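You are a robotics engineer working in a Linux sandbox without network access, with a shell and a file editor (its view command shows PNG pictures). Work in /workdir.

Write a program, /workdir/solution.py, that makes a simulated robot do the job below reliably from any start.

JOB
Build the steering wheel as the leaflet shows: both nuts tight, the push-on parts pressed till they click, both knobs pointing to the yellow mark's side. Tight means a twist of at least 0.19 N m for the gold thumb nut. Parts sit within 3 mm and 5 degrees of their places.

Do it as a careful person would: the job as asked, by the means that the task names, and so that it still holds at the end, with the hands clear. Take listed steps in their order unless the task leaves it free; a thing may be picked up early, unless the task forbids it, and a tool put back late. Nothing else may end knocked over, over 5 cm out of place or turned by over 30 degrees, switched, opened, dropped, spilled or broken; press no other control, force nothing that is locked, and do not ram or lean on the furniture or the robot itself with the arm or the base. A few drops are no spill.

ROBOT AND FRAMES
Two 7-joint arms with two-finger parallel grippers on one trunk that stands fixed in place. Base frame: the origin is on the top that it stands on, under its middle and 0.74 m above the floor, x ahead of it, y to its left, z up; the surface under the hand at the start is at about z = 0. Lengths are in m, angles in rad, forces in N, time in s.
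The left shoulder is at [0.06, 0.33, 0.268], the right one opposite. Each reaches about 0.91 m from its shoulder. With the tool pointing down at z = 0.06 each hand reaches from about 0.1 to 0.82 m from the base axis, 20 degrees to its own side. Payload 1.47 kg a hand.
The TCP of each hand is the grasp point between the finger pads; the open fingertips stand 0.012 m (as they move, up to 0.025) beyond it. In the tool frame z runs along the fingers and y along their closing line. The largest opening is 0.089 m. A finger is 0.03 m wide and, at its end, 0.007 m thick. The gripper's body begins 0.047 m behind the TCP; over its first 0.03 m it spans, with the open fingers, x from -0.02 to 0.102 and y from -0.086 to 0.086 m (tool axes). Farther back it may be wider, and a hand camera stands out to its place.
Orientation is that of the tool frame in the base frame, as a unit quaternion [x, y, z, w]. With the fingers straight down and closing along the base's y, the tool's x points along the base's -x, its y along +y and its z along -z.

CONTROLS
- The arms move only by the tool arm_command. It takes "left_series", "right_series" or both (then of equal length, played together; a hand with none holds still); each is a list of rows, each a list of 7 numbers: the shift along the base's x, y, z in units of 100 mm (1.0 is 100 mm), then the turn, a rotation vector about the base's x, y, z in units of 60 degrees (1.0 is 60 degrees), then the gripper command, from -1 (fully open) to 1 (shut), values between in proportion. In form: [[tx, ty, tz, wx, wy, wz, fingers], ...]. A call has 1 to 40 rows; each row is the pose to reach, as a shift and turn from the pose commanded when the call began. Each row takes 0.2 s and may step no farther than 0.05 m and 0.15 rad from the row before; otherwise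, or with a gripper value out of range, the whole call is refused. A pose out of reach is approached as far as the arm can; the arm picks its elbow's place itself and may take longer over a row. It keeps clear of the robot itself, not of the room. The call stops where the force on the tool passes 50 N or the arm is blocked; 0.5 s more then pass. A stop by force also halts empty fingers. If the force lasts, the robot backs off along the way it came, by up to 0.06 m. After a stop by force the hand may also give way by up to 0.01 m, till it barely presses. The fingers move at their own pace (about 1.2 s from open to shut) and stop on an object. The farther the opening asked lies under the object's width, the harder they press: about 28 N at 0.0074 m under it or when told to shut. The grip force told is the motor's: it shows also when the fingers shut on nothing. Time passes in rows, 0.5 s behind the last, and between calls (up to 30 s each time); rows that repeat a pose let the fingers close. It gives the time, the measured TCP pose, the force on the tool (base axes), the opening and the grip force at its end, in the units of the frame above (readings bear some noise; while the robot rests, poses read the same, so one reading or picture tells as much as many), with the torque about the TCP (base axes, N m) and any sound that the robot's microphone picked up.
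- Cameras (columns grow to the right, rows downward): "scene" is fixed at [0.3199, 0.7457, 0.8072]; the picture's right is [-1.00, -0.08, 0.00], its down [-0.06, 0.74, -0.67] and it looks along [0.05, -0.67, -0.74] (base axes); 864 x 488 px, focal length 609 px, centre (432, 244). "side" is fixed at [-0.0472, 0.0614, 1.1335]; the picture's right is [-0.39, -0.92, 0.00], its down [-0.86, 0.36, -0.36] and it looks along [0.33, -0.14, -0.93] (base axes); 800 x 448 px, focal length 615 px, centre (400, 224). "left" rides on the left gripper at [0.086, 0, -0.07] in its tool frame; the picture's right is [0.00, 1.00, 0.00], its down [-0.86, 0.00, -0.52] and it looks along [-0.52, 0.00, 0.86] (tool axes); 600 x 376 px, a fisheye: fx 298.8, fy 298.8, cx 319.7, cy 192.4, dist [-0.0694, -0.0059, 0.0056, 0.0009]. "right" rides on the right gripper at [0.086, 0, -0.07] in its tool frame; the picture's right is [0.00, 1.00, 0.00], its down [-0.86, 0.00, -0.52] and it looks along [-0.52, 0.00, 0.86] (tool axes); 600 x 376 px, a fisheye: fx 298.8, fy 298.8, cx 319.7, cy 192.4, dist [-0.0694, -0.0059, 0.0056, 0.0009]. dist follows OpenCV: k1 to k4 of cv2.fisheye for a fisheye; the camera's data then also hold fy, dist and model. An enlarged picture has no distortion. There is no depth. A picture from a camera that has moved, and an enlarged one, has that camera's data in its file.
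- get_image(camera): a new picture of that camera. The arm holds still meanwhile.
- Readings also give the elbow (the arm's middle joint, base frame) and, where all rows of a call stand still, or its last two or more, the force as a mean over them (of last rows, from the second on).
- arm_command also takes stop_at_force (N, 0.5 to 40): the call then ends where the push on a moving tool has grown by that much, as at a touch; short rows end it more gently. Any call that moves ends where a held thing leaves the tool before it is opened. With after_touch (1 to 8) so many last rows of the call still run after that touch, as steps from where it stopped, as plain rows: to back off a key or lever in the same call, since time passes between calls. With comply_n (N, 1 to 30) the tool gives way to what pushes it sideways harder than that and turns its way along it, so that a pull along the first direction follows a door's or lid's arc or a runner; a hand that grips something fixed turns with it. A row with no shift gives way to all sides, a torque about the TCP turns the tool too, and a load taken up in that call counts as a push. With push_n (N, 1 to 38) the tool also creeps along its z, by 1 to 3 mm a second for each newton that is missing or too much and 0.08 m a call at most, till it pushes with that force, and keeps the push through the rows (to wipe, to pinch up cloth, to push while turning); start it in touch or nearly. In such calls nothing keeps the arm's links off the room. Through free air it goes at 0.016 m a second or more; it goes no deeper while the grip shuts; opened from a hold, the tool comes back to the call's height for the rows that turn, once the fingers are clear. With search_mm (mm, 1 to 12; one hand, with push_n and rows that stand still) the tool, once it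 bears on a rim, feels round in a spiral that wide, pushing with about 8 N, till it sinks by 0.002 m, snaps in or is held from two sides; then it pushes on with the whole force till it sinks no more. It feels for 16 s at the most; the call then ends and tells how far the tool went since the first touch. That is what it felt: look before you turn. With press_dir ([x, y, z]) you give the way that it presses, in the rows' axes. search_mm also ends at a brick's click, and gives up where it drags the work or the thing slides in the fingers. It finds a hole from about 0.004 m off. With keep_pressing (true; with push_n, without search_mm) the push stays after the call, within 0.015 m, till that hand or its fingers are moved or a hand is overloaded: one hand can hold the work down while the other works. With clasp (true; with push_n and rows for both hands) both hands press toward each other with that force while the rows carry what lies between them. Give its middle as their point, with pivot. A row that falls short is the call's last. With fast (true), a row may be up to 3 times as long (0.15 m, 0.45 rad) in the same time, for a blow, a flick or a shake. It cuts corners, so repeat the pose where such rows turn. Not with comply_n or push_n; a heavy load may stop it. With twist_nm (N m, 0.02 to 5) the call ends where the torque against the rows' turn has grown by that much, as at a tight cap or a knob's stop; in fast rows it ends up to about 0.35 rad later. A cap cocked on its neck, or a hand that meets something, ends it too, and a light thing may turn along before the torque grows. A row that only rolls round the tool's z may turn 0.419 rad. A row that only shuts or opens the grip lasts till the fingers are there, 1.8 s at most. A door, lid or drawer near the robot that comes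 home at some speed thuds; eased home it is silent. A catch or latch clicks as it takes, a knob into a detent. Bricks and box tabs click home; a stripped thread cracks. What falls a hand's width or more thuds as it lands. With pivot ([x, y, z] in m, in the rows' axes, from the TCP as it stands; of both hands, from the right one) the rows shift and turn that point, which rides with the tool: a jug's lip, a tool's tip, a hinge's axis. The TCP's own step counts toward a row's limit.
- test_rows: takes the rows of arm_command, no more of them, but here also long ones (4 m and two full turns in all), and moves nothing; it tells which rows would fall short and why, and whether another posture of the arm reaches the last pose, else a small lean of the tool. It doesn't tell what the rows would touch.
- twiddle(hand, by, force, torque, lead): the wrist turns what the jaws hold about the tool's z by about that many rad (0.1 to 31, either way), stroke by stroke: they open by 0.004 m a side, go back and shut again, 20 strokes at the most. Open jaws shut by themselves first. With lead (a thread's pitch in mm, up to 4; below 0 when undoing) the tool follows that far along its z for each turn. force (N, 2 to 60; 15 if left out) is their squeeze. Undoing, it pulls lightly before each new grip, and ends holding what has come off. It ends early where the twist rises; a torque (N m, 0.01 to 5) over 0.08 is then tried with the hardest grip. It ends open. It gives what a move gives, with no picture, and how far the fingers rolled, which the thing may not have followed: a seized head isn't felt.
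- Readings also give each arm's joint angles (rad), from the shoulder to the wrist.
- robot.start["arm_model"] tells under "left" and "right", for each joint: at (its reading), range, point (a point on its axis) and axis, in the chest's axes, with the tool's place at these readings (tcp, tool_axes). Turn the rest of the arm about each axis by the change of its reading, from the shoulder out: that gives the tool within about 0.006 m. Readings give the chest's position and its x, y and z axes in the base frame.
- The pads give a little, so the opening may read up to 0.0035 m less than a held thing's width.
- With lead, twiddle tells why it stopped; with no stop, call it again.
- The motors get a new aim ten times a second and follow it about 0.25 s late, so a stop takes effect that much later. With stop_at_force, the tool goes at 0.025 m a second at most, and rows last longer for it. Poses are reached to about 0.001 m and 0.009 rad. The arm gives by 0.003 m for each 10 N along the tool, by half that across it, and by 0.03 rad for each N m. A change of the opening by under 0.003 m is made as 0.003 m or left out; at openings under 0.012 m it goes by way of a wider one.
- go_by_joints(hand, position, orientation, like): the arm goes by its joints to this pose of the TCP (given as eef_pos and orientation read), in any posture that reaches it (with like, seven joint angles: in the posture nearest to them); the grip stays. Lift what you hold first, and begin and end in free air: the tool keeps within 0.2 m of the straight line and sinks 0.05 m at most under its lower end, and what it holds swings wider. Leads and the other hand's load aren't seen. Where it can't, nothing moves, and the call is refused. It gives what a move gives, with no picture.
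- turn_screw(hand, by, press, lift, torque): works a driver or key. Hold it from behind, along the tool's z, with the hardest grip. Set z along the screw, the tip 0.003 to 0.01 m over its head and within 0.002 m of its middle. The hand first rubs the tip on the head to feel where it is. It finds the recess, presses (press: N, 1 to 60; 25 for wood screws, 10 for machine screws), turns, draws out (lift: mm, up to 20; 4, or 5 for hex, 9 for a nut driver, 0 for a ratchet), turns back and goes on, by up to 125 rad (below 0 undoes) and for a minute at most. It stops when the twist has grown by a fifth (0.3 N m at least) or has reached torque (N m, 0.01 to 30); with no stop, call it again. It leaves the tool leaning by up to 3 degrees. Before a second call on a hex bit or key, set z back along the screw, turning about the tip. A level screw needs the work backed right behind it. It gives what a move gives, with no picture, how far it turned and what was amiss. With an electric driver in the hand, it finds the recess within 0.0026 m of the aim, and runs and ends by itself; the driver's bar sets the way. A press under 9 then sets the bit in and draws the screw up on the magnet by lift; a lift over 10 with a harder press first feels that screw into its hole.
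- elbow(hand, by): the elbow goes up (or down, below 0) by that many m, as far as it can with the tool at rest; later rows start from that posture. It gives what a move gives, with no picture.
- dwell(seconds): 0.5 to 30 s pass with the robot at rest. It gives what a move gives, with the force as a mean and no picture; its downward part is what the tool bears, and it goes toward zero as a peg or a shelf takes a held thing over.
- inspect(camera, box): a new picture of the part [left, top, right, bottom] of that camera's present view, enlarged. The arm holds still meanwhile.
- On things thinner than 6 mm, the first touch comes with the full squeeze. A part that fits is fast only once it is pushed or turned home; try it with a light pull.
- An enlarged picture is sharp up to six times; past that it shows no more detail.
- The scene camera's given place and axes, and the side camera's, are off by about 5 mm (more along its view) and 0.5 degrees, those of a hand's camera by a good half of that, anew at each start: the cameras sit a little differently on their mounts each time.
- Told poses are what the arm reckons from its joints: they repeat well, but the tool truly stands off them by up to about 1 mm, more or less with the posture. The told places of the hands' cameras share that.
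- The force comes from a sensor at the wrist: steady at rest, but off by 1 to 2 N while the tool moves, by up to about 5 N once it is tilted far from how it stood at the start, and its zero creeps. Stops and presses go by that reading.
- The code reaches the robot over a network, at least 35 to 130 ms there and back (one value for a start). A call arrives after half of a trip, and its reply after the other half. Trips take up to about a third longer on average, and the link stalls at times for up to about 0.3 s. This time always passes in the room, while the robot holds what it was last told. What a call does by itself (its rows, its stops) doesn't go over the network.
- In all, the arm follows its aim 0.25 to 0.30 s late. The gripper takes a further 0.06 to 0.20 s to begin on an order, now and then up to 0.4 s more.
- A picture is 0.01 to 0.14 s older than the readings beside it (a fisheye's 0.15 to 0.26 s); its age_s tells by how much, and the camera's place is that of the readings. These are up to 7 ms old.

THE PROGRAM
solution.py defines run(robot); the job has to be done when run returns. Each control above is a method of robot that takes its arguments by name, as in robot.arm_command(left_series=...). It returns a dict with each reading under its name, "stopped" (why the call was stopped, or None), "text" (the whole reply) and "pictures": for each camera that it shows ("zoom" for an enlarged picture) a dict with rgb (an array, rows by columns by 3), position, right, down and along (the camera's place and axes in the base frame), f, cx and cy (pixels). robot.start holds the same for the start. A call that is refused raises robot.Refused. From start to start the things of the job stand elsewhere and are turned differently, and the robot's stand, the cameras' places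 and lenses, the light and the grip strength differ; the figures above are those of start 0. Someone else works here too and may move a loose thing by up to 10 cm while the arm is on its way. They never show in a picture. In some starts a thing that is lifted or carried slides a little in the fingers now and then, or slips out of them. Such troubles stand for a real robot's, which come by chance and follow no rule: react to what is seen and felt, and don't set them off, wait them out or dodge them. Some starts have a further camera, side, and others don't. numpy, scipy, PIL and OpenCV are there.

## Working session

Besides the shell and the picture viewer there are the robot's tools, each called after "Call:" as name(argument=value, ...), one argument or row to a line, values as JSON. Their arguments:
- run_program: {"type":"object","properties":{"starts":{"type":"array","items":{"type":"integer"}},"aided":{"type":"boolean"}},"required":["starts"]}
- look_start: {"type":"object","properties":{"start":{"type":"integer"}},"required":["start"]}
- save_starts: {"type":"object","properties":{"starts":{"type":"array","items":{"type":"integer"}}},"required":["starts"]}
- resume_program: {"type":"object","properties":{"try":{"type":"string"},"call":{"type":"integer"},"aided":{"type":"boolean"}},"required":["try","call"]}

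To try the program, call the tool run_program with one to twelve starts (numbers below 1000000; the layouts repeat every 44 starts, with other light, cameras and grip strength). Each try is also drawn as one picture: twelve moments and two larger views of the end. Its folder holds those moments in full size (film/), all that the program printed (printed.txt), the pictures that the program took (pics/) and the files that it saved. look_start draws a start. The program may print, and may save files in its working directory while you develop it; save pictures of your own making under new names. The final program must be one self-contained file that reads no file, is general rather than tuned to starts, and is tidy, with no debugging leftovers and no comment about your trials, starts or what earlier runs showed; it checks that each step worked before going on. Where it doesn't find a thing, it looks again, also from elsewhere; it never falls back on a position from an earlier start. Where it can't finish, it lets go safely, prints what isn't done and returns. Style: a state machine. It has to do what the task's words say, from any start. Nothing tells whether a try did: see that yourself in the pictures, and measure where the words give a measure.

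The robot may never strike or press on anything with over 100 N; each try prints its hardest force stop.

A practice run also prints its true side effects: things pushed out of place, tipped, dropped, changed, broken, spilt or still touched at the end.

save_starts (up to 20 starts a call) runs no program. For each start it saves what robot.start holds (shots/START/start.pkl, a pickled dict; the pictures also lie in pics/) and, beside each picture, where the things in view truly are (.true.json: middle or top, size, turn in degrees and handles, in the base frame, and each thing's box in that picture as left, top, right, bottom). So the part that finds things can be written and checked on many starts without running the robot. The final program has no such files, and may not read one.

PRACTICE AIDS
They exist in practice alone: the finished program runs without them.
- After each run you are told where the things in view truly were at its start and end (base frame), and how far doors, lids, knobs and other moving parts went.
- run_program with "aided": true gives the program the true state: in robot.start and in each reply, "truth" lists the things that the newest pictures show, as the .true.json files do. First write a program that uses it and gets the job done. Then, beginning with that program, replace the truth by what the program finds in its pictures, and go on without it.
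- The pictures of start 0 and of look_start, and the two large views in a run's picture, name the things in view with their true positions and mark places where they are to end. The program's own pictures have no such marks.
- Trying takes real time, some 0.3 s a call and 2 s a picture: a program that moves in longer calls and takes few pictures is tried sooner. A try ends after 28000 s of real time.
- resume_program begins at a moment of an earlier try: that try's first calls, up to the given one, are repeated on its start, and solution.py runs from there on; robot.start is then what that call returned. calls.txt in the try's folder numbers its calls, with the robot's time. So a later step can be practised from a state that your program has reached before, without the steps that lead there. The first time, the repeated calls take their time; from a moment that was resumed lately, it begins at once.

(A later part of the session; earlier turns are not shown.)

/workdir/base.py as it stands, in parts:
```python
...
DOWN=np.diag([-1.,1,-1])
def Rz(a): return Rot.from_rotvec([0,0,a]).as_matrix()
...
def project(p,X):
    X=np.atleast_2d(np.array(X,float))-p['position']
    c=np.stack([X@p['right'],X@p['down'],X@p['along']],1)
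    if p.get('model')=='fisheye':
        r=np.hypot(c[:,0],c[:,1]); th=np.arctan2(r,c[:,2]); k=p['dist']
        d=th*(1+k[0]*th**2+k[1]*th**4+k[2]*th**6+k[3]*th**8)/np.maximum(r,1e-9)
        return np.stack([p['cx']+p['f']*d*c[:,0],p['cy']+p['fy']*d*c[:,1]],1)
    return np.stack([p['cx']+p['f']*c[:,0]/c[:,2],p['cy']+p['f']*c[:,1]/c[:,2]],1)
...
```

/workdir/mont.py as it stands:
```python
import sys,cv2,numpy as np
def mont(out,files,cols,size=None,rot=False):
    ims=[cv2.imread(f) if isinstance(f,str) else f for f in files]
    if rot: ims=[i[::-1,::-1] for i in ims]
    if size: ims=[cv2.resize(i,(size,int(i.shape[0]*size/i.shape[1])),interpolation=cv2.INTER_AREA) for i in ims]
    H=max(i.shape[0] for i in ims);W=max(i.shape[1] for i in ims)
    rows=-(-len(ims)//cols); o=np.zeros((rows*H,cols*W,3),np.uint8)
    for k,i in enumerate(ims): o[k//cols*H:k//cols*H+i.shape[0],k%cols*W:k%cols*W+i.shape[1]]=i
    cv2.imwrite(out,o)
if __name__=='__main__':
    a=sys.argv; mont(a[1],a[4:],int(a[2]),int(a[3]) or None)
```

```bash
cd /workdir; D=$(ls -d runs/* | tail -1); cut -c1-90 $D/log.txt; python3 -c "
from base import *
L=pickle.load(open('$D/q.pkl','rb'))
for p,R,pm,Rm,q in L[:16]+L[30:46]:
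    print(np.round(p*1e3,2),np.round(pm*1e3,1),np.round((pm-p)*1e3,1),np.round(Rot.from_matrix(R@DOWN.T).as_rotvec(degrees=True),2),np.round(Rot.from_matrix(Rm@DOWN.T).as_rotvec(degrees=True),1))
E=np.array([(l[2]-l[0])*1e3 for l in L]); print(E[:30].mean(0),E[:30].std(0),E[30:].mean(0),E[30:].std(0))
"
```

```text
move t=2.0 l [0.2999, 0.3501, 0.2999] [-0.1  0.   0. ] e [-0.1  0.1 -0.1] F [0.0, 0.1, -0.
move t=4.0 r [0.4376, -0.0694, 0.2042] [-0.2 20.6  0.2] e [ 0.1  0.6 -0. ] F [0.0, 0.1, 0.
move t=6.1 r [0.3559, -0.0699, 0.1838] [  0.1 -14.3   0. ] e [-0.1  0.1 -0.3] F [-0.2, -0.
move t=9.7 r [0.3812, -0.0447, 0.1841] [-11.2 -11.2 -89.4] e [ 0.2  0.3 -0. ] F [0.1, -0.1
move t=13.0 r [0.3923, -0.0688, 0.185] [ -13.4   -0.9 -171.4] e [-0.  -0.4 -1. ] F [-0.2, 
move t=16.3 r [0.3802, -0.1261, 0.1736] [ 16.2  16.2 -88.7] e [-0.8  0.3 -0.6] F [0.0, -0.
move t=19.8 r [0.3904, -0.0697, 0.1856] [ 0.1 -0.2 -0.1] e [ 0.4  0.3 -0.5] F [-0.1, -0.3,
move t=22.7 r [0.3718, -0.0926, 0.184] [  8.5 -12.7  68.5] e [-0.2  0.7 -0.1] F [0.1, -0.1
move t=24.8 r [0.4022, -0.0169, 0.2539] [-12.4  18.2  68. ] e [ 0.7  0.4 -0.4] F [0.1, 0.0
move t=27.5 r [0.3995, -0.3001, 0.1996] [0.3 0.1 0.2] e [-0.5 -0.1 -0.4] F [-0.1, -0.2, -0
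move t=29.1 r [0.4589, -0.3348, 0.1118] [-0.1 20.7 -0.1] e [ 0.6  0.2 -0.4] F [-0.2, -0.1,
move t=31.4 r [0.3769, -0.3346, 0.123] [  0.  -20.1   0.2] e [ 0.1  0.4 -0.8] F [0.3, -0.2
move t=34.9 r [0.4021, -0.3096, 0.1234] [-15.8 -16.1 -88.8] e [ 0.1  0.2 -0.4] F [-0.1, 0.
move t=38.2 r [0.4215, -0.3324, 0.1243] [ -26.    -1.9 -169.8] e [ 0.3 -0.1 -0.6] F [0.1, 
move t=41.7 r [0.4022, -0.3908, 0.1113] [ 16.2  15.8 -88.8] e [ 0.2  0.5 -0.9] F [0.2, 0.1
move t=45.8 r [0.4162, -0.3272, 0.125] [-0.1  0.  28.7] e [ 0.2  0.1 -0.4] F [0.0, 0.0, 0.
move t=47.3 r [0.3498, -0.3498, 0.2494] [-0.1 -0.2  0.3] e [-0.2  0.2 -0.6] F [0.1, 0.1, 0
move t=50.2 l [0.4694, 0.3136, 0.1101] [ 0.  20.7  0.1] e [ 0.1 -0.4 -0.1] F [-0.4, -0.3, 
move t=52.5 l [0.3881, 0.3137, 0.1216] [  0.1 -20.   -0.1] e [ 0.3 -0.3 -0.2] F [0.1, 0.0,
move t=56.0 l [0.4133, 0.2886, 0.1219] [ 15.7 -16.   88.9] e [ 0.3 -0.2  0.1] F [-0.1, 0.2
move t=59.3 l [0.4318, 0.3113, 0.1231] [ 25.7  -1.4 170. ] e [-0.4  0.   0.2] F [-0.5, 0.1
move t=62.8 l [0.4133, 0.3705, 0.1106] [-16.1  16.   89. ] e [0.3 0.2 0.4] F [-0.2, 0.0, 0
move t=66.8 l [0.4271, 0.3058, 0.1236] [ -0.1  -0.1 -28.7] e [ 0.1 -0.5  0.2] F [-0.3, 0.2
move t=69.5 l [0.3808, 0.0514, 0.1502] [ 0.   0.1 -0.2] e [0.8 1.4 0.2] F [-0.4, -0.1, 0.0
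[380.55  49.08 148.16] [380.8  49.2 149. ] [0.3 0.1 0.8] [-0.83  0.54  0.71] [-0.5  0.6  0.5]
[380.43  50.92 150.17] [380.6  50.8 151. ] [ 0.2 -0.1  0.8] [ 0.75  0.54 -0.85] [ 0.8  0.7 -0.8]
[381.43  48.13 150.92] [381.   48.3 150.9] [-0.4  0.2 -0. ] [-0.56  0.62  0.07] [-0.5  0.6 -0.2]
[379.2   49.69 148.11] [378.6  49.3 148.6] [-0.6 -0.4  0.5] [-0.65  0.29  0.25] [-0.5  0.6  0.3]
[380.46  49.53 151.99] [380.   49.  153.1] [-0.5 -0.5  1.1] [0.83 0.32 0.26] [1.  0.2 0.3]
[380.75  49.56 148.54] [380.2  49.8 148.6] [-0.6  0.2  0.1] [ 0.38  0.04 -0.33] [ 0.5  0.1 -0.2]
[379.94  51.56 151.74] [379.6  51.7 152.4] [-0.3  0.1  0.7] [-0.24  0.12 -0.31] [ 0.   0.1 -0.2]
[380.38  49.35 149.57] [379.9  49.5 150.1] [-0.5  0.1  0.5] [ 0.67 -0.47  0.21] [ 0.5 -0.3  0.3]
[378.34  51.33 151.15] [377.9  50.9 151.4] [-0.4 -0.4  0.3] [-0.45  0.65 -0.76] [-0.6  0.7 -0.9]
[379.34  48.6  149.8 ] [379.   48.1 150.2] [-0.3 -0.5  0.4] [ 0.51 -0.46 -0.77] [ 0.5 -0.2 -0.9]
[379.62  48.79 148.36] [379.1  48.9 149.1] [-0.5  0.1  0.7] [ 0.14 -0.35  0.3 ] [ 0.  -0.2  0.1]
[378.8   51.77 149.46] [378.6  51.1 150.2] [-0.2 -0.7  0.7] [-0.68  0.22  0.73] [-0.5  0.2  0.6]
[379.76  51.82 150.  ] [379.5  52.3 150.4] [-0.3  0.5  0.4] [-0.13  0.21  0.85] [0.  0.3 0.6]
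[381.8   49.84 151.03] [381.7  50.1 151.2] [-0.1  0.3  0.2] [-0.    0.05  0.49] [0.  0.3 0.6]
[379.66  50.94 150.84] [379.3  50.9 151.2] [-0.4 -0.   0.4] [ 0.74 -0.66  0.39] [ 0.5 -0.7  0.6]
[381.71  51.87 148.06] [381.7  52.2 148.8] [-0.   0.3  0.7] [0.63 0.83 0.79] [0.3 1.  0.6]
[381.44  48.99 148.56] [381.7  48.6 149.1] [ 0.3 -0.4  0.5] [ 0.29  0.37 -0.57] [ 0.2  0.5 -0.6]
[379.58  51.64 170.25] [379.4  51.1 170.8] [-0.2 -0.5  0.6] [ 0.13 -0.53  0.04] [ 0.3 -0.5 -0.1]
[380.09  48.36 151.93] [380.1  48.2 152.5] [ 0.  -0.2  0.6] [ 0.12 -0.85  0.47] [ 0.3 -1.   0.3]
[381.91  50.36 169.28] [382.1  50.5 169.9] [0.2 0.1 0.6] [-0.54  0.3  -0.52] [-0.5  0.2 -0.5]
[380.31  50.41 151.85] [380.2  50.2 152.5] [-0.1 -0.2  0.7] [-0.74 -0.    0.42] [-0.6 -0.2  0.6]
[378.71  49.55 168.25] [379.4  49.3 169.2] [ 0.7 -0.3  0.9] [ 0.39 -0.71 -0.18] [ 0.5 -0.7  0. ]
[381.49  49.89 151.65] [381.4  49.9 152.1] [-0.1  0.   0.4] [ 0.46  0.71 -0.64] [ 0.3  0.6 -0.7]
[378.29  48.28 171.48] [378.5  47.8 172.1] [ 0.2 -0.5  0.6] [ 0.23 -0.01 -0.58] [ 0.3  0.1 -0.7]
[380.69  49.27 150.84] [380.6  49.2 150.9] [-0.1 -0.1  0.1] [-0.07  0.01  0.5 ] [-0.2  0.1  0.3]
[378.37  50.32 168.79] [378.1  49.7 169.1] [-0.3 -0.6  0.3] [ 0.53 -0.02  0.84] [0.6 0.  0.8]
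[378.73  51.85 151.2 ] [379.   51.7 151.5] [ 0.3 -0.2  0.3] [-0.03  0.54  0.18] [0.1 0.5 0.3]
[380.62  51.65 168.26] [381.5  51.2 168.8] [ 0.9 -0.5  0.5] [ 0.58 -0.2  -0.3 ] [ 0.6  0.  -0.2]
[381.98  51.12 149.94] [381.7  50.7 150.2] [-0.3 -0.4  0.3] [-0.13  0.65 -0.71] [-0.2  0.6 -0.7]
[380.83  51.16 171.2 ] [380.8  50.8 171.8] [-0.  -0.4  0.6] [-0.31  0.51 -0.47] [-0.2  0.6 -0.7]
[379.45  49.67 150.17] [380.1  49.  150.7] [ 0.7 -0.7  0.5] [-0.67 -0.16 -0.86] [-0.7  0.  -0.7]
[380.98  51.41 168.56] [381.1  51.2 168.9] [ 0.1 -0.2  0.3] [0.35 0.55 0.83] [0.3 0.6 0.8]
[-0.11681671 -0.13659308  0.41895178] [0.32208887 0.29835485 0.29243298] [ 0.05577708 -0.42425275  0.55865083] [0.29780608 0.28030731 0.24982558]
```

```bash
cd /workdir; cat > rect.py <<'E'
from base import *
from mont import mont
def load(f): return pickle.load(open(f,'rb'))
def rect(p,c,yaw,z,hw,hh,res=0.0003,grid=0.01,gamma=0.65):
    xs=np.arange(-hw,hw,res); ys=np.arange(hh,-hh,-res)
    x,y=np.meshgrid(xs,ys); L=np.stack([x,y,0*x+z],-1).reshape(-1,3)@Rz(yaw).T+[c[0],c[1],0]
    uv=project(p,L).reshape(*x.shape,2).astype(np.float32)-0.5
    im=cv2.remap(p['rgb'][...,::-1],uv[...,0],uv[...,1],cv2.INTER_CUBIC)
    im=(255*(im/255)**gamma).astype(np.uint8)
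    if grid:
        for gx in np.arange(-int(hw/grid),int(hw/grid)+1):
            for gy in np.arange(-int(hh/grid),int(hh/grid)+1):
                cv2.circle(im,(int(round((gx*grid+hw)/res)),int(round((hh-gy*grid)/res))),1,(0,0,255) if gx%5 and gy%5 else (255,0,0),-1)
    return im
E
python3 -c "
from rect import *
d='runs/007_start0/'
mont('v/a.png',[rect(load(d+f'wheel{i}.pkl'),(0.38,-0.07),-np.pi/2,0.045,0.14,0.08,0.00032) for i in (0,1,2,3)]+[rect(load(d+f'face{i}.pkl'),(0.402,-0.335),np.radians(-35),0.002,0.0875,0.06,0.0002) for i in (0,)]+[rect(load(d+f'board{i}.pkl'),(0.413,0.314),np.radians(72),0.002,0.0875,0.06,0.0002) for i in (0,)],2)
"
```

```text
(no output)
```

View /workdir/v/a.png

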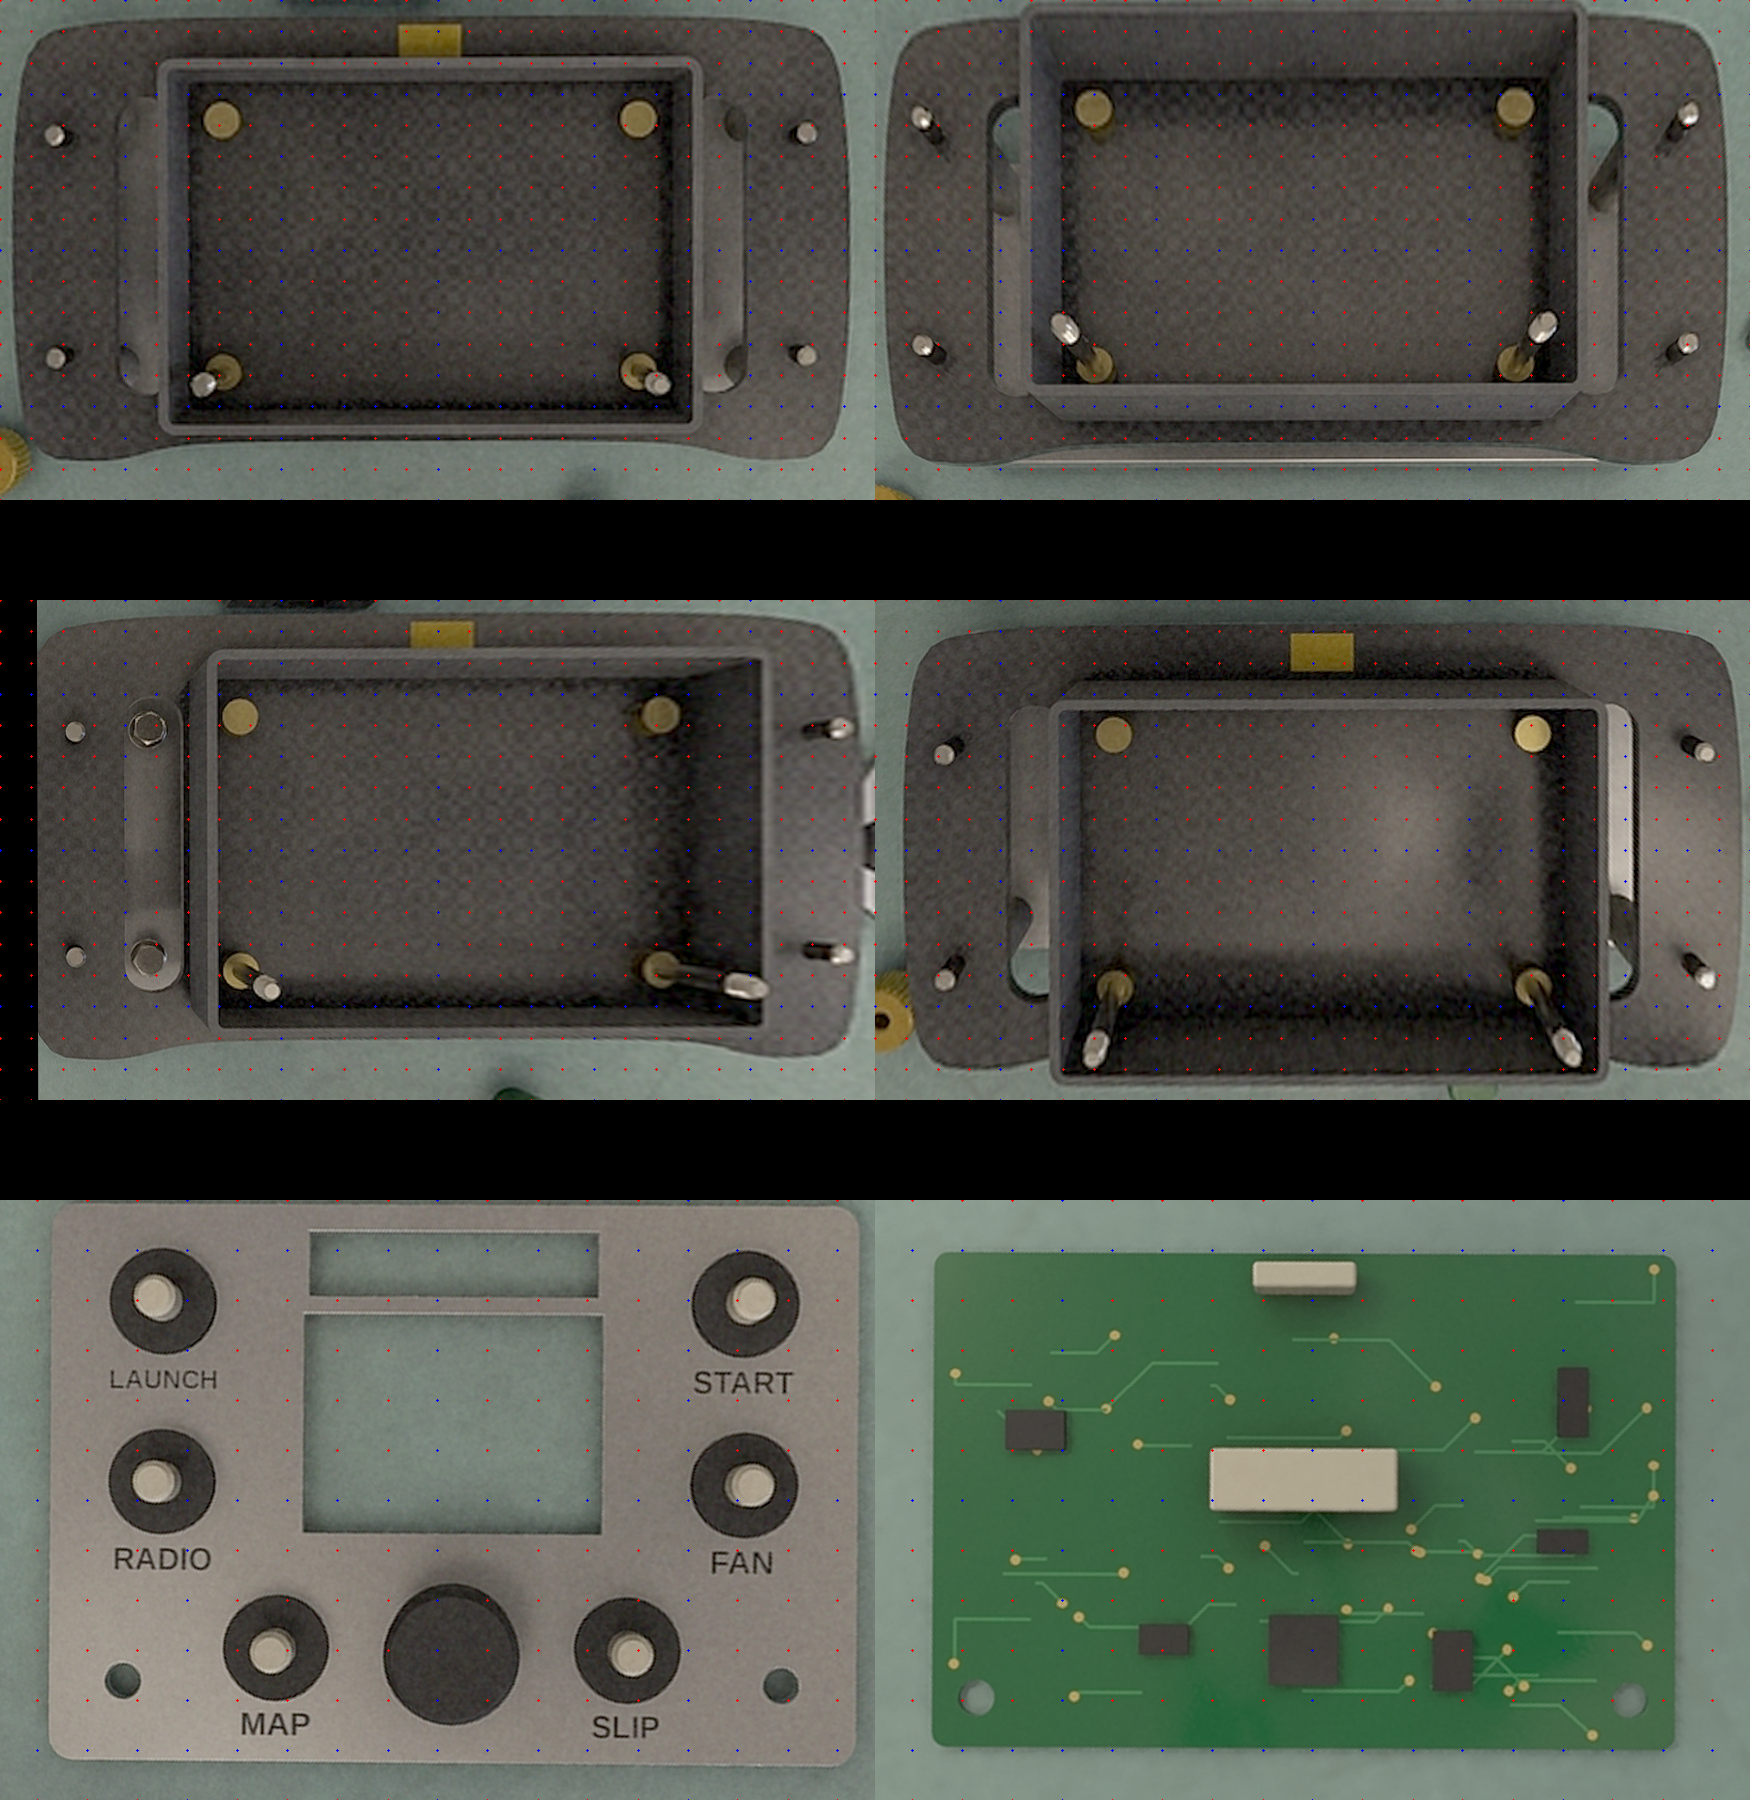

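```bash
cd /workdir; cat > ba.py <<'E'
from rect import *
from scipy.optimize import least_squares
from scipy.ndimage import gaussian_filter1d
def T(R=np.eye(3),p=(0,0,0)):
    M=np.eye(4); M[:3,:3]=R; M[:3,3]=p; return M
def ap(M,P): return P@M[:3,:3].T+M[:3,3]
def tw(x): return T(Rot.from_rotvec(x[3:]).as_matrix(),x[:3])
def lathe(x,y,prof,n=32):
    a=np.arange(n)*2*np.pi/n
    return np.vstack([np.c_[x+r*np.cos(a),y+r*np.sin(a),np.full(n,z)] for r,z in prof])*1e-3
def cyl(x,y,r,z0,z1,c=0): return lathe(x,y,[(r,z0),(r,z1-c),(r-c,z1)] if c else [(r,z0),(r,z1)])
def box(x,y,a,b,z0,z1,r=0):
    t=np.linspace(0,np.pi/2,5 if r else 1); q=np.c_[a/2-r+r*np.cos(t),b/2-r+r*np.sin(t)]
    q=np.vstack([q*s for s in((1,1),(-1,1),(-1,-1),(1,-1))])+[x,y]
    return np.vstack([np.c_[q,np.full(len(q),z)] for z in(z0,z1)])*1e-3
def camT(p):
    u,_,v=np.linalg.svd(np.c_[p['right'],p['down'],p['along']]); return T(u@v,p['position'])
OFF=0.5
def proj(p,C,X):
    c=(X-C[:3,3])@C[:3,:3]; return c[:,:2]/c[:,2:]*p['f']+[p['cx']-OFF,p['cy']-OFF]
def feat(p,k):
    F=p.setdefault('F',{})
    if k not in F:
        im=cv2.GaussianBlur(p['rgb'].astype(np.float32),(0,0),0.8)/p.get('wb',np.array([1.08,1,0.92],np.float32)); l=im.mean(2)
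        w=dict(grey=(1,-1,0),green=(-.5,1,-.5),ungreen=(.5,-1,.5),gold=(.7,.3,-1),red=(1,-.7,-.3)).get(k)
        F[k]=l/l.mean() if k in('bright','any') else -l/l.mean() if k=='dark' else (im@np.array(w,np.float32))/(l+20)*2
    return F[k]
def samples(p,C,solids,step=4):
    hs=[]
    for V,k in solids:
        uv=proj(p,C,V); idx=cv2.convexHull(uv.astype(np.float32),returnPoints=False)[:,0]; hs.append((uv,idx))
    out=[]
    for i,((V,k),(uv,idx)) in enumerate(zip(solids,hs)):
        if k is None: continue
        a,b=idx,np.roll(idx,-1); d=uv[b]-uv[a]; L=np.linalg.norm(d,axis=1); cum=np.r_[0,np.cumsum(L)]
        s=np.arange(step/2,cum[-1],step); e=np.searchsorted(cum,s)-1; t=(s-cum[e])/L[e]
        n=np.c_[d[e,1],-d[e,0]]/L[e,None]; q=proj(p,C,V[a[e]]+t[:,None]*(V[b[e]]-V[a[e]]))
        ok=(q>6).all(1)&(q<np.array(p['rgb'].shape[1::-1])-6).all(1)
        for j in range(i+1,len(solids)):
            u2,i2=hs[j]; A=u2[i2]; D=np.roll(A,-1,0)-A; N=np.c_[D[:,1],-D[:,0]]/np.linalg.norm(D,axis=1)[:,None]
            ok&=(q@N.T-(A*N).sum(1)).max(1)>2.5
        out.append((i,a[e][ok],b[e][ok],t[ok],q[ok],n[ok]))
    return out
def search(p,k,q,n,reach):
    s=np.arange(-reach-2,reach+2.1,0.5); t=np.c_[-n[:,1],n[:,0]]; F=feat(p,k)
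    pr=0
    for o in(-1.5,0,1.5):
        m=(q[:,None]+o*t[:,None]+s[None,:,None]*n[:,None]).astype(np.float32)
        pr=pr+cv2.remap(F,m[...,0],m[...,1],cv2.INTER_CUBIC,borderMode=cv2.BORDER_REPLICATE)/3
    g=pr[:,:-4]-pr[:,4:]; s=s[2:-2]
    if k=='any': g=abs(g)
    j=(g[:,1:-1]*np.exp(-0.5*(s[1:-1]/reach)**2)*((g[:,1:-1]>=g[:,2:])&(g[:,1:-1]>=g[:,:-2]))).argmax(1)+1; r=np.arange(len(q))
    a,b,c=g[r,j-1],g[r,j],g[r,j+1]
    return s[j]+0.5*np.clip(0.5*(a-c)/np.minimum(a-2*b+c,-1e-9),-1,1),b
def draw(p,C,solids,name=None):
    im=cv2.resize((255*(p['rgb'][...,::-1]/255)**.65).astype(np.uint8),None,fx=1.5,fy=1.5,interpolation=cv2.INTER_CUBIC)
    for i,a,b,t,q,n in samples(p,C,solids):
        if not len(q): continue
        o,st=search(p,solids[i][1],q,n,3)
        for x,oo,ss in zip(q,o,st): cv2.circle(im,tuple(int(v) for v in ((x+.5)*1.5-.5)*16),8,(0,255,0) if abs(oo)<0.7 and ss>0.04 else (0,0,255),-1,cv2.LINE_AA,4)
    return im
def bundle(pics,model,par,fixed,pose,reaches=(14,8,5,3,2,2),delta=None,viewsig=(0.0004,0.001),posefree=(0,1,2,3,4,5),zsig=0.0003):
    names=[k for k in par if k not in fixed]; nv=len(pics); C0=[camT(p) for p in pics]
    x=np.r_[[par[k] for k in names],np.zeros(6),np.zeros(6) if delta is None else delta*1e3,np.zeros(6*nv)]; m=len(names); x0=x.copy()
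    def un(x):
        P=dict(par); P.update(zip(names,x[:m])); M=pose@tw(x[m:m+6]*1e-3); D=tw(x[m+6:m+12]*1e-3)
        return P,M,[np.linalg.inv(M)@C0[v]@D@tw(x[m+12+6*v:m+18+6*v]*1e-3) for v in range(nv)]
    for it,reach in enumerate(reaches):
        P,M,Cs=un(x); S=model(P); obs=[]; off=np.r_[0,np.cumsum([len(s[0]) for s in S])]
        for p,C in zip(pics,Cs):
            o=[]
            for i,a,b,t,q,n in samples(p,C,S):
                if not len(q): continue
                d,st=search(p,S[i][1],q,n,reach); ok=st>0.04
                o.append(np.c_[a+off[i],b+off[i],t,q+d[:,None]*n,n,np.minimum(st/0.15,1)][ok])
            obs.append(np.vstack(o))
        def res(x):
            P,M,Cs=un(x); V=np.vstack([s[0] for s in model(P)]); r=[]
            for p,C,o in zip(pics,Cs,obs):
                X=V[o[:,0].astype(int)]*(1-o[:,2:3])+V[o[:,1].astype(int)]*o[:,2:3]
                e=((proj(p,C,X)-o[:,3:5])*o[:,5:7]).sum(1); sc=reach/5
                r.append(np.sign(e)*np.sqrt(np.log1p((e/sc)**2))*sc*o[:,7])
            sig=np.r_[np.full(m,0.05 if it==0 else 0.5 if it==1 else 3),20,20,zsig*1e3,.1,.1,50,[5]*3+[8]*3 if delta is None else [.01]*6,([viewsig[0]*1e3]*3+[viewsig[1]*1e3]*3)*nv]
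            return np.r_[np.concatenate(r),(x-x0)/sig]
        sol=least_squares(res,x,max_nfev=12); x=sol.x
    P,M,Cs=un(x); sd=np.sqrt(np.diag(np.linalg.inv(sol.jac.T@sol.jac)))
    print('rms',np.sqrt(np.mean(sol.fun**2)),len(sol.fun))
    print(', '.join(f'{k}={P[k]:.2f}({s:.2f})' for k,s in zip(names,sd)))
    print('pose',np.round(M[:3,3]*1e3,2),np.round(Rot.from_matrix(M[:3,:3]).as_rotvec(degrees=True),2),'delta',np.round(x[m+6:m+12],2))
    print('view rms',np.round(x[m+12:].reshape(-1,6).std(0),2))
    return P,M,Cs,x[m+6:m+12]*1e-3
E
cat > m_face.py <<'E'
from ba import *
d='runs/007_start0/'
def face(P):
    g=type('o',(),P); S=[(box(0,0,g.L,g.W,0,g.t,g.rc),'grey')]
    S+=[(box(0,g.wy,g.wl,g.ww,g.t,g.t),'green'),(box(0,g.sy,g.sl,g.sw,g.t,g.t),'green')]
    S+=[(cyl(s*g.hx,g.hy,g.hr,g.t,g.t),'dark') for s in(1,-1)]
    C=[(s*x,y) for s in(1,-1) for x,y in((g.ax,g.ay),(g.bx,g.by),(g.kx,g.ky))]
    S+=[(cyl(x,y,g.cr,g.t,g.cz),'dark') for x,y in C]
    S+=[(cyl(x,y,g.sr if y>-20 else g.kr,g.cz,g.sz if y>-20 else g.kz,g.sc),'bright') for x,y in C]
    S+=[(cyl(0,g.oy,g.orr,g.t,g.oz,g.oc),'dark')]
    return S
par=dict(L=162,W=112,t=2.5,rc=4,wy=15.2,wl=60,ww=43.5,sy=47,sl=58,sw=13,hx=66,hy=-36.5,hr=3.5,ax=58.5,ay=40,bx=58.5,by=3.5,kx=35.5,ky=-30,cr=10.6,cz=3.5,sr=4,kr=4,sz=11,kz=11,sc=0.8,oy=-30,orr=13,oz=16,oc=1)
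pics=[load(d+f'face{i}.pkl') for i in range(6)]
P,M,Cs,dl=bundle(pics,face,par,['L'],T(Rz(np.radians(-35.3)),[0.402,-0.335,0]),reaches=(20,12,8,5,3,2,2))
pickle.dump(dl,open('delta_r.pkl','wb'))
o=[draw(pics[i],Cs[i],face(P)) for i in(1,3)]
def board(P):
    g=type('o',(),P); S=[(box(0,0,g.L,g.W,0,g.t,g.rc),'green')]
    S+=[(cyl(s*g.hx,g.hy,g.hr,g.t,g.t),'ungreen') for s in(1,-1)]
    for k in range(6): S+=[(box(P[f'x{k}'],P[f'y{k}'],P[f'a{k}'],P[f'b{k}'],g.t,g.cz),'ungreen')]
    S+=[(box(0,g.sy,g.sl,g.sw,g.t,g.sz,.5),'ungreen'),(box(0,g.by,g.bl,g.bw,g.t,g.bz,.5),'ungreen')]
    return S
par=dict(L=150,W=100,t=1.6,rc=3,hx=66,hy=-40,hr=3.5,cz=3.5,sy=44,sl=20,sw=5,sz=9,by=4,bl=36,bw=12,bz=12)
for k,c in enumerate([(-54,14,12,8),(54,20,6,14),(52,-8,10,5),(-28,-28,10,6),(0,-30,14,14),(30,-32,8,12)]): par.update(zip([f'{n}{k}' for n in 'xyab'],c))
pics=[load(d+f'board{i}.pkl') for i in range(6)]
P,M,Cs,dl=bundle(pics,board,par,['L'],T(Rz(np.radians(71.7)),[0.413,0.314,0]),reaches=(20,12,8,5,3,2,2))
pickle.dump(dl,open('delta_l.pkl','wb'))
mont('v/a.png',o+[draw(pics[i],Cs[i],board(P)) for i in(1,3)],2)
E
time python3 m_face.py
```

```text
rms 0.19390399188439023 5425
W=112.12(0.05), t=0.42(0.18), rc=5.40(0.14), wy=11.94(0.05), wl=59.64(0.09), ww=43.56(0.08), sy=43.87(0.05), sl=57.57(0.18), sw=12.63(0.08), hx=65.93(0.06), hy=-40.00(0.06), hr=3.55(0.04), ax=57.92(0.03), ay=35.94(0.03), bx=57.93(0.03), by=-0.00(0.03), kx=34.97(0.03), ky=-32.94(0.03), cr=10.47(0.02), cz=2.51(0.17), sr=3.99(0.03), kr=3.98(0.04), sz=9.40(1.42), kz=9.47(1.43), sc=2.00(1.42), oy=-32.93(0.04), orr=12.97(0.03), oz=13.47(1.59), oc=2.09(1.62)
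pose [ 404.16 -336.34    0.29] [ -0.    -0.   -35.25] delta [-2.93 -1.57  0.55  3.17  2.07 -1.39]
view rms [0.08 0.28 0.24 0.6  1.02 0.61]
rms 0.24309138275792797 3502
W=99.88(0.04), t=2.13(0.14), rc=2.75(0.17), hx=66.01(0.07), hy=-39.97(0.08), hr=3.52(0.05), cz=3.14(0.12), sy=44.28(0.04), sl=20.30(0.14), sw=5.24(0.09), sz=9.52(0.17), by=4.08(0.04), bl=36.50(0.10), bw=12.46(0.09), bz=11.59(0.13), x0=-54.38(0.07), y0=14.06(0.06), a0=11.70(0.13), b0=7.64(0.12), x1=54.23(0.06), y1=20.08(0.09), a1=5.73(0.12), b1=13.60(0.17), x2=52.25(0.11), y2=-8.02(0.08), a2=9.68(0.21), b2=4.47(0.17), x3=-28.27(0.09), y3=-28.11(0.06), a3=9.67(0.17), b3=5.75(0.13), x4=-0.06(0.06), y4=-30.15(0.05), a4=13.89(0.11), b4=13.86(0.11), x5=30.06(0.07), y5=-32.17(0.07), a5=7.81(0.13), b5=11.73(0.14)
pose [412.33 313.4    0.2 ] [ 0.   -0.   71.85] delta [ 1.07  0.07 -2.98 -1.98  0.78 -1.46]
view rms [0.06 0.24 0.17 0.39 0.32 0.5 ]
real	0m18.740s
user	0m29.856s
sys	0m0.273s
```

View /workdir/v/a.png

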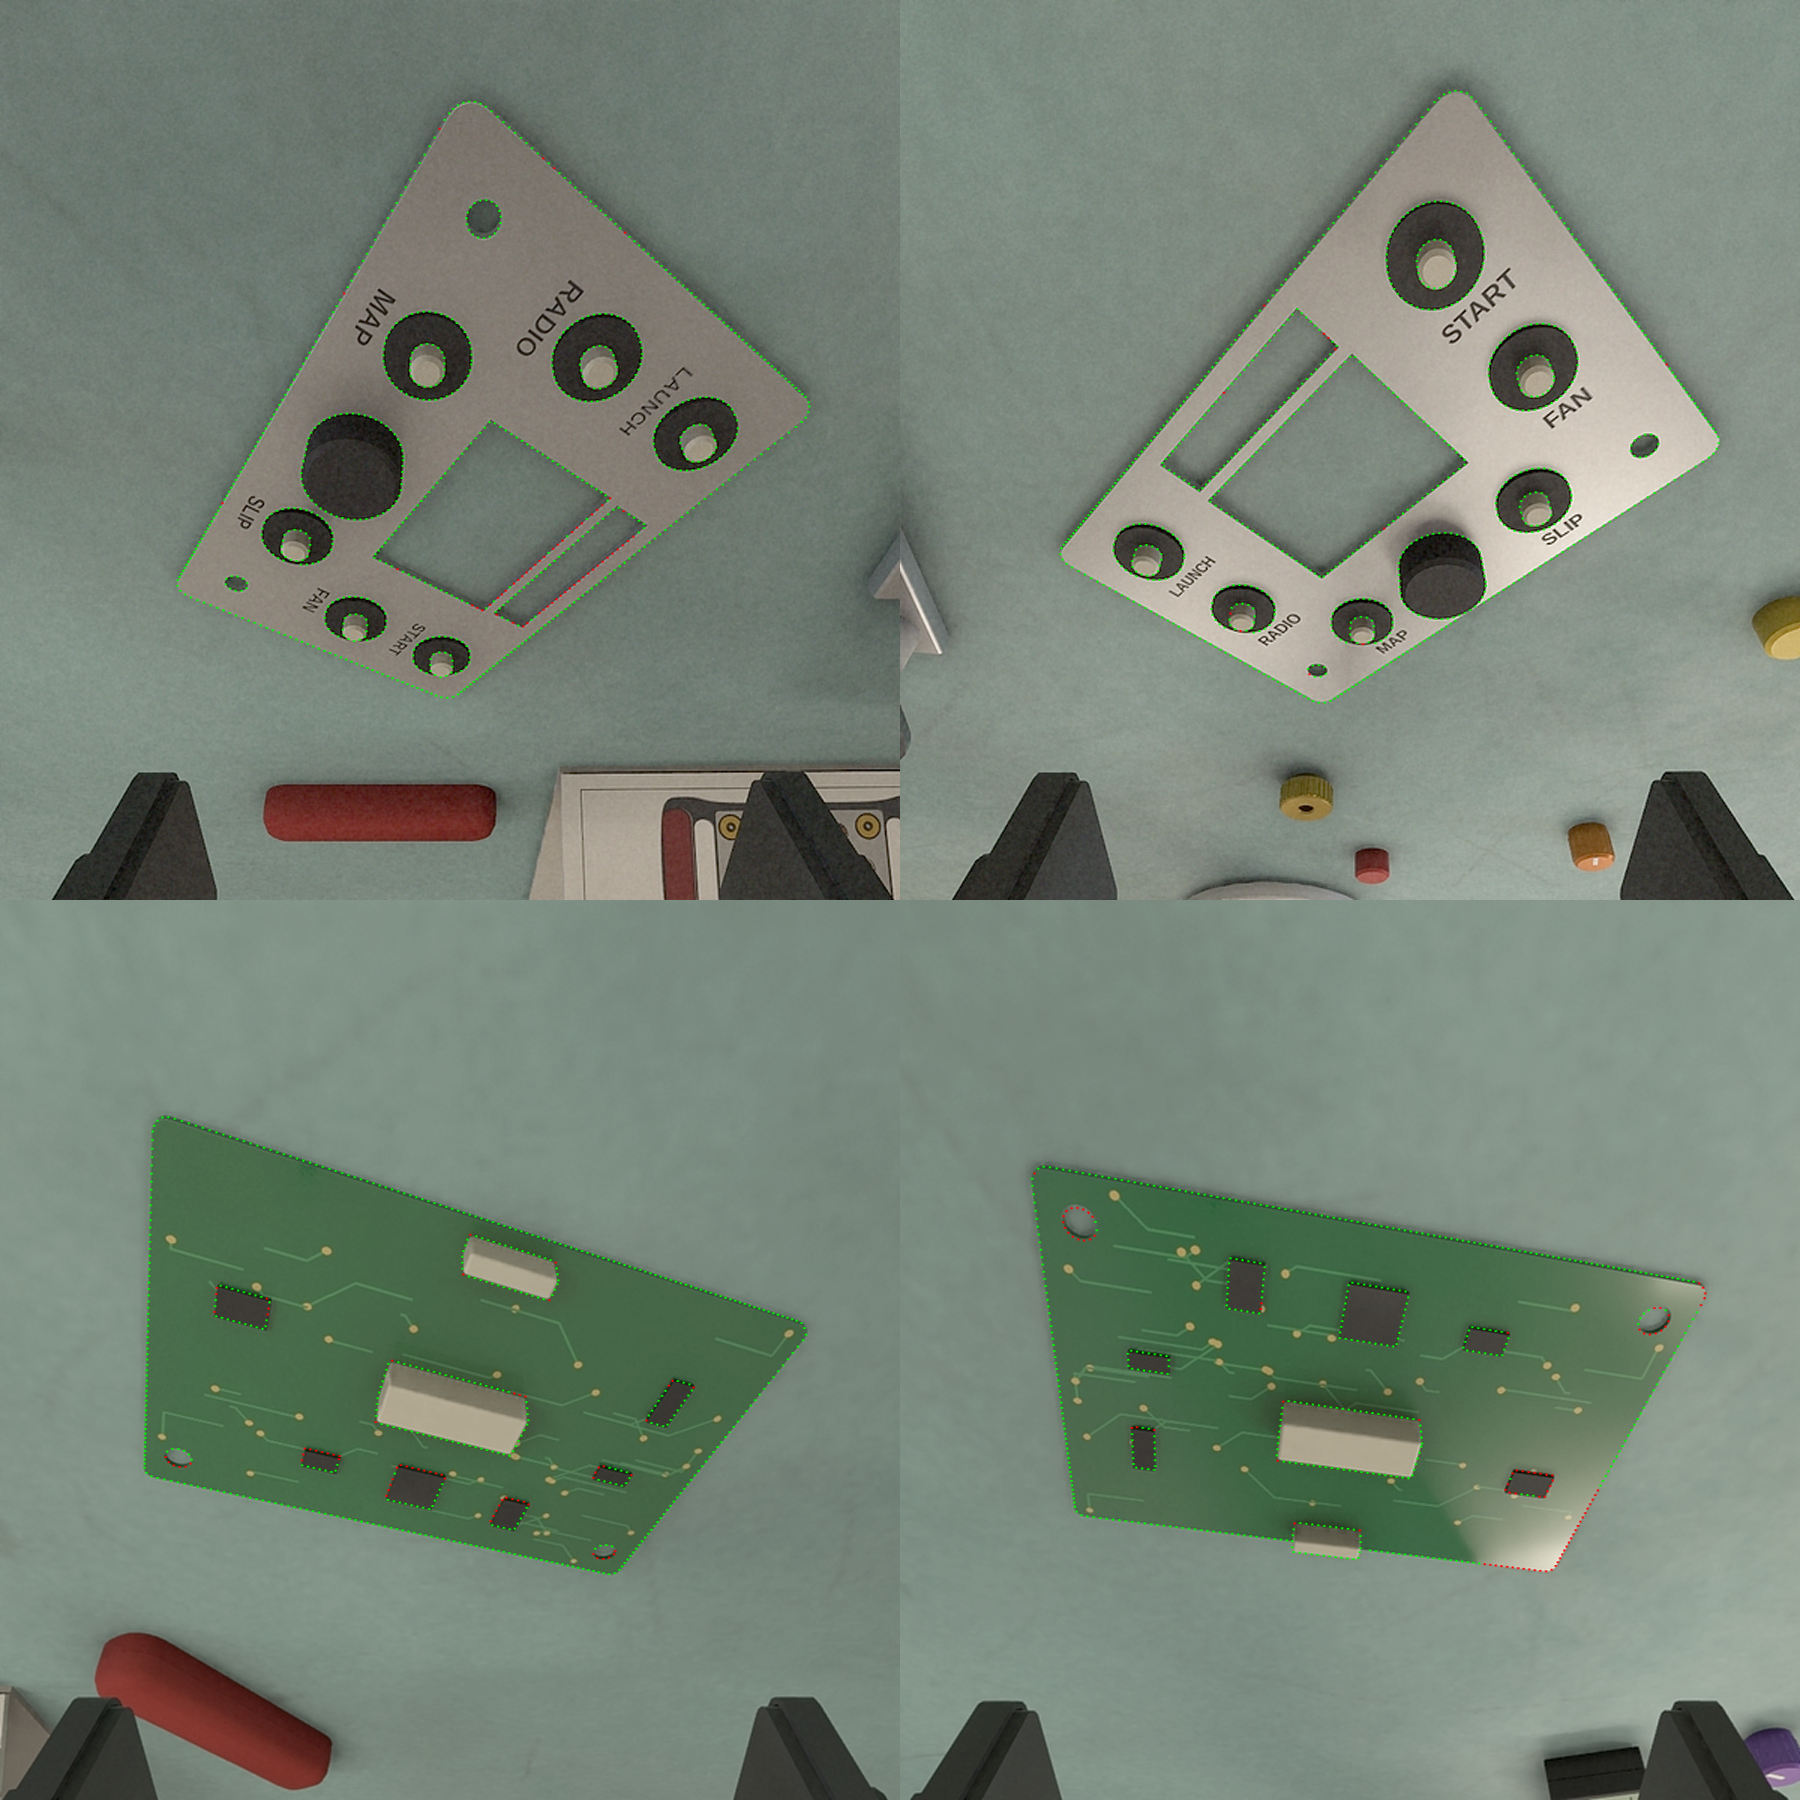

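```bash
cd /workdir; cat > m_wheel.py <<'E'
from ba import *
d='runs/007_start0/'
OUT=[(0,75),(60,74.5),(100,72),(120,68),(127,62),(130,50),(132,25),(133,0),(132.5,-25),(131,-45),(128,-58),(122,-65),(112,-66.5),(100,-65)]
def wheel(P):
    g=type('o',(),P)
    o=np.array([(s*P[f'ox{k}'],P[f'oy{k}'],z) for k in range(len(OUT)) for s in(1,-1) for z in(g.z0,g.z1)])*1e-3
    S=[(o,'grey'),(box(0,g.my,g.ml,g.mw,g.mz,g.mz),'gold')]
    S+=[(cyl(s*g.hx,y,g.hr,g.z1,g.hz),'gold') for s in(1,-1) for y in(g.hy,-g.hy2)]
    S+=[(cyl(s*g.px,y,g.pr,g.z1,g.pz-1),None) for s in(1,-1) for y in(g.py1,g.py2)]
    S+=[(cyl(s*g.px,y,g.pr,g.pz,g.pz),'bright') for s in(1,-1) for y in(g.py1,g.py2)]
    S+=[(box(s*(g.rl/2-1.5),0,3,g.rw,g.z1,g.rz),None) for s in(1,-1)]+[(box(0,s*(g.rw/2-1.5),g.rl,3,g.z1,g.rz),None) for s in(1,-1)]
    S+=[(cyl(s*g.hx,-g.hy2,3,g.hz,g.sz-1),None) for s in(1,-1)]
    S+=[(cyl(s*g.hx,-g.hy2,g.sr,g.sz,g.sz),'any') for s in(1,-1)]
    return S
par=dict(z0=39,z1=43,mz=43,my=66,ml=20,mw=12,hx=66,hy=40,hy2=40,hr=5.5,hz=47,px=116,py1=35,py2=-35,pr=3,pz=52,rl=160,rw=110,rz=65,sz=75,sr=2.5)
for k,(x,y) in enumerate(OUT): par[f'ox{k}']=x; par[f'oy{k}']=y-1
pics=[load(d+f'wheel{i}.pkl') for i in range(8)]
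P,M,Cs,dl=bundle(pics,wheel,par,['hx','hy2','ox0','rl','rw','rz'],T(Rz(np.radians(-90)),[0.38,-0.07,0]),reaches=(14,10,8,5,3,2,2),zsig=0.00001)
mont('v/a.png',[draw(pics[i],Cs[i],wheel(P)) for i in(0,1,2,3)],2)
pickle.dump((P,M,Cs,dl),open('wheel_fit.pkl','wb'))
E
time python3 m_wheel.py
```

```text
rms 0.33218135858965436 2445
z0=41.26(0.77), z1=43.98(0.58), mz=44.35(0.65), my=65.27(0.19), ml=21.39(0.25), mw=12.94(0.27), hy=40.02(0.16), hr=5.95(0.07), hz=49.08(0.65), px=117.76(0.16), py1=34.83(0.17), py2=-34.98(0.13), pr=2.83(0.05), pz=50.70(0.59), sz=68.95(0.63), sr=3.33(0.08), oy0=73.62(0.20), ox1=60.36(2.77), oy1=73.51(0.18), ox2=100.15(1.37), oy2=72.51(0.20), ox3=121.75(0.52), oy3=69.23(0.26), ox4=128.85(0.34), oy4=62.37(0.55), ox5=131.97(0.27), oy5=50.07(1.38), ox6=134.05(0.21), oy6=24.29(2.11), ox7=134.38(0.19), oy7=-1.30(2.65), ox8=133.83(0.23), oy8=-26.22(2.38), ox9=132.22(0.31), oy9=-46.26(1.93), ox10=129.66(0.38), oy10=-59.88(0.70), ox11=124.58(0.42), oy11=-66.71(0.33), ox12=115.01(1.14), oy12=-68.62(0.14), ox13=100.00(3.00), oy13=-66.00(3.00)
pose [379.92 -70.12  -0.  ] [  0.    -0.   -89.96] delta [-2.75 -1.93 -0.03  0.81  0.73  1.45]
view rms [0.21 0.31 0.57 0.46 0.48 0.27]
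real	0m17.457s
user	0m26.386s
sys	0m0.176s
```

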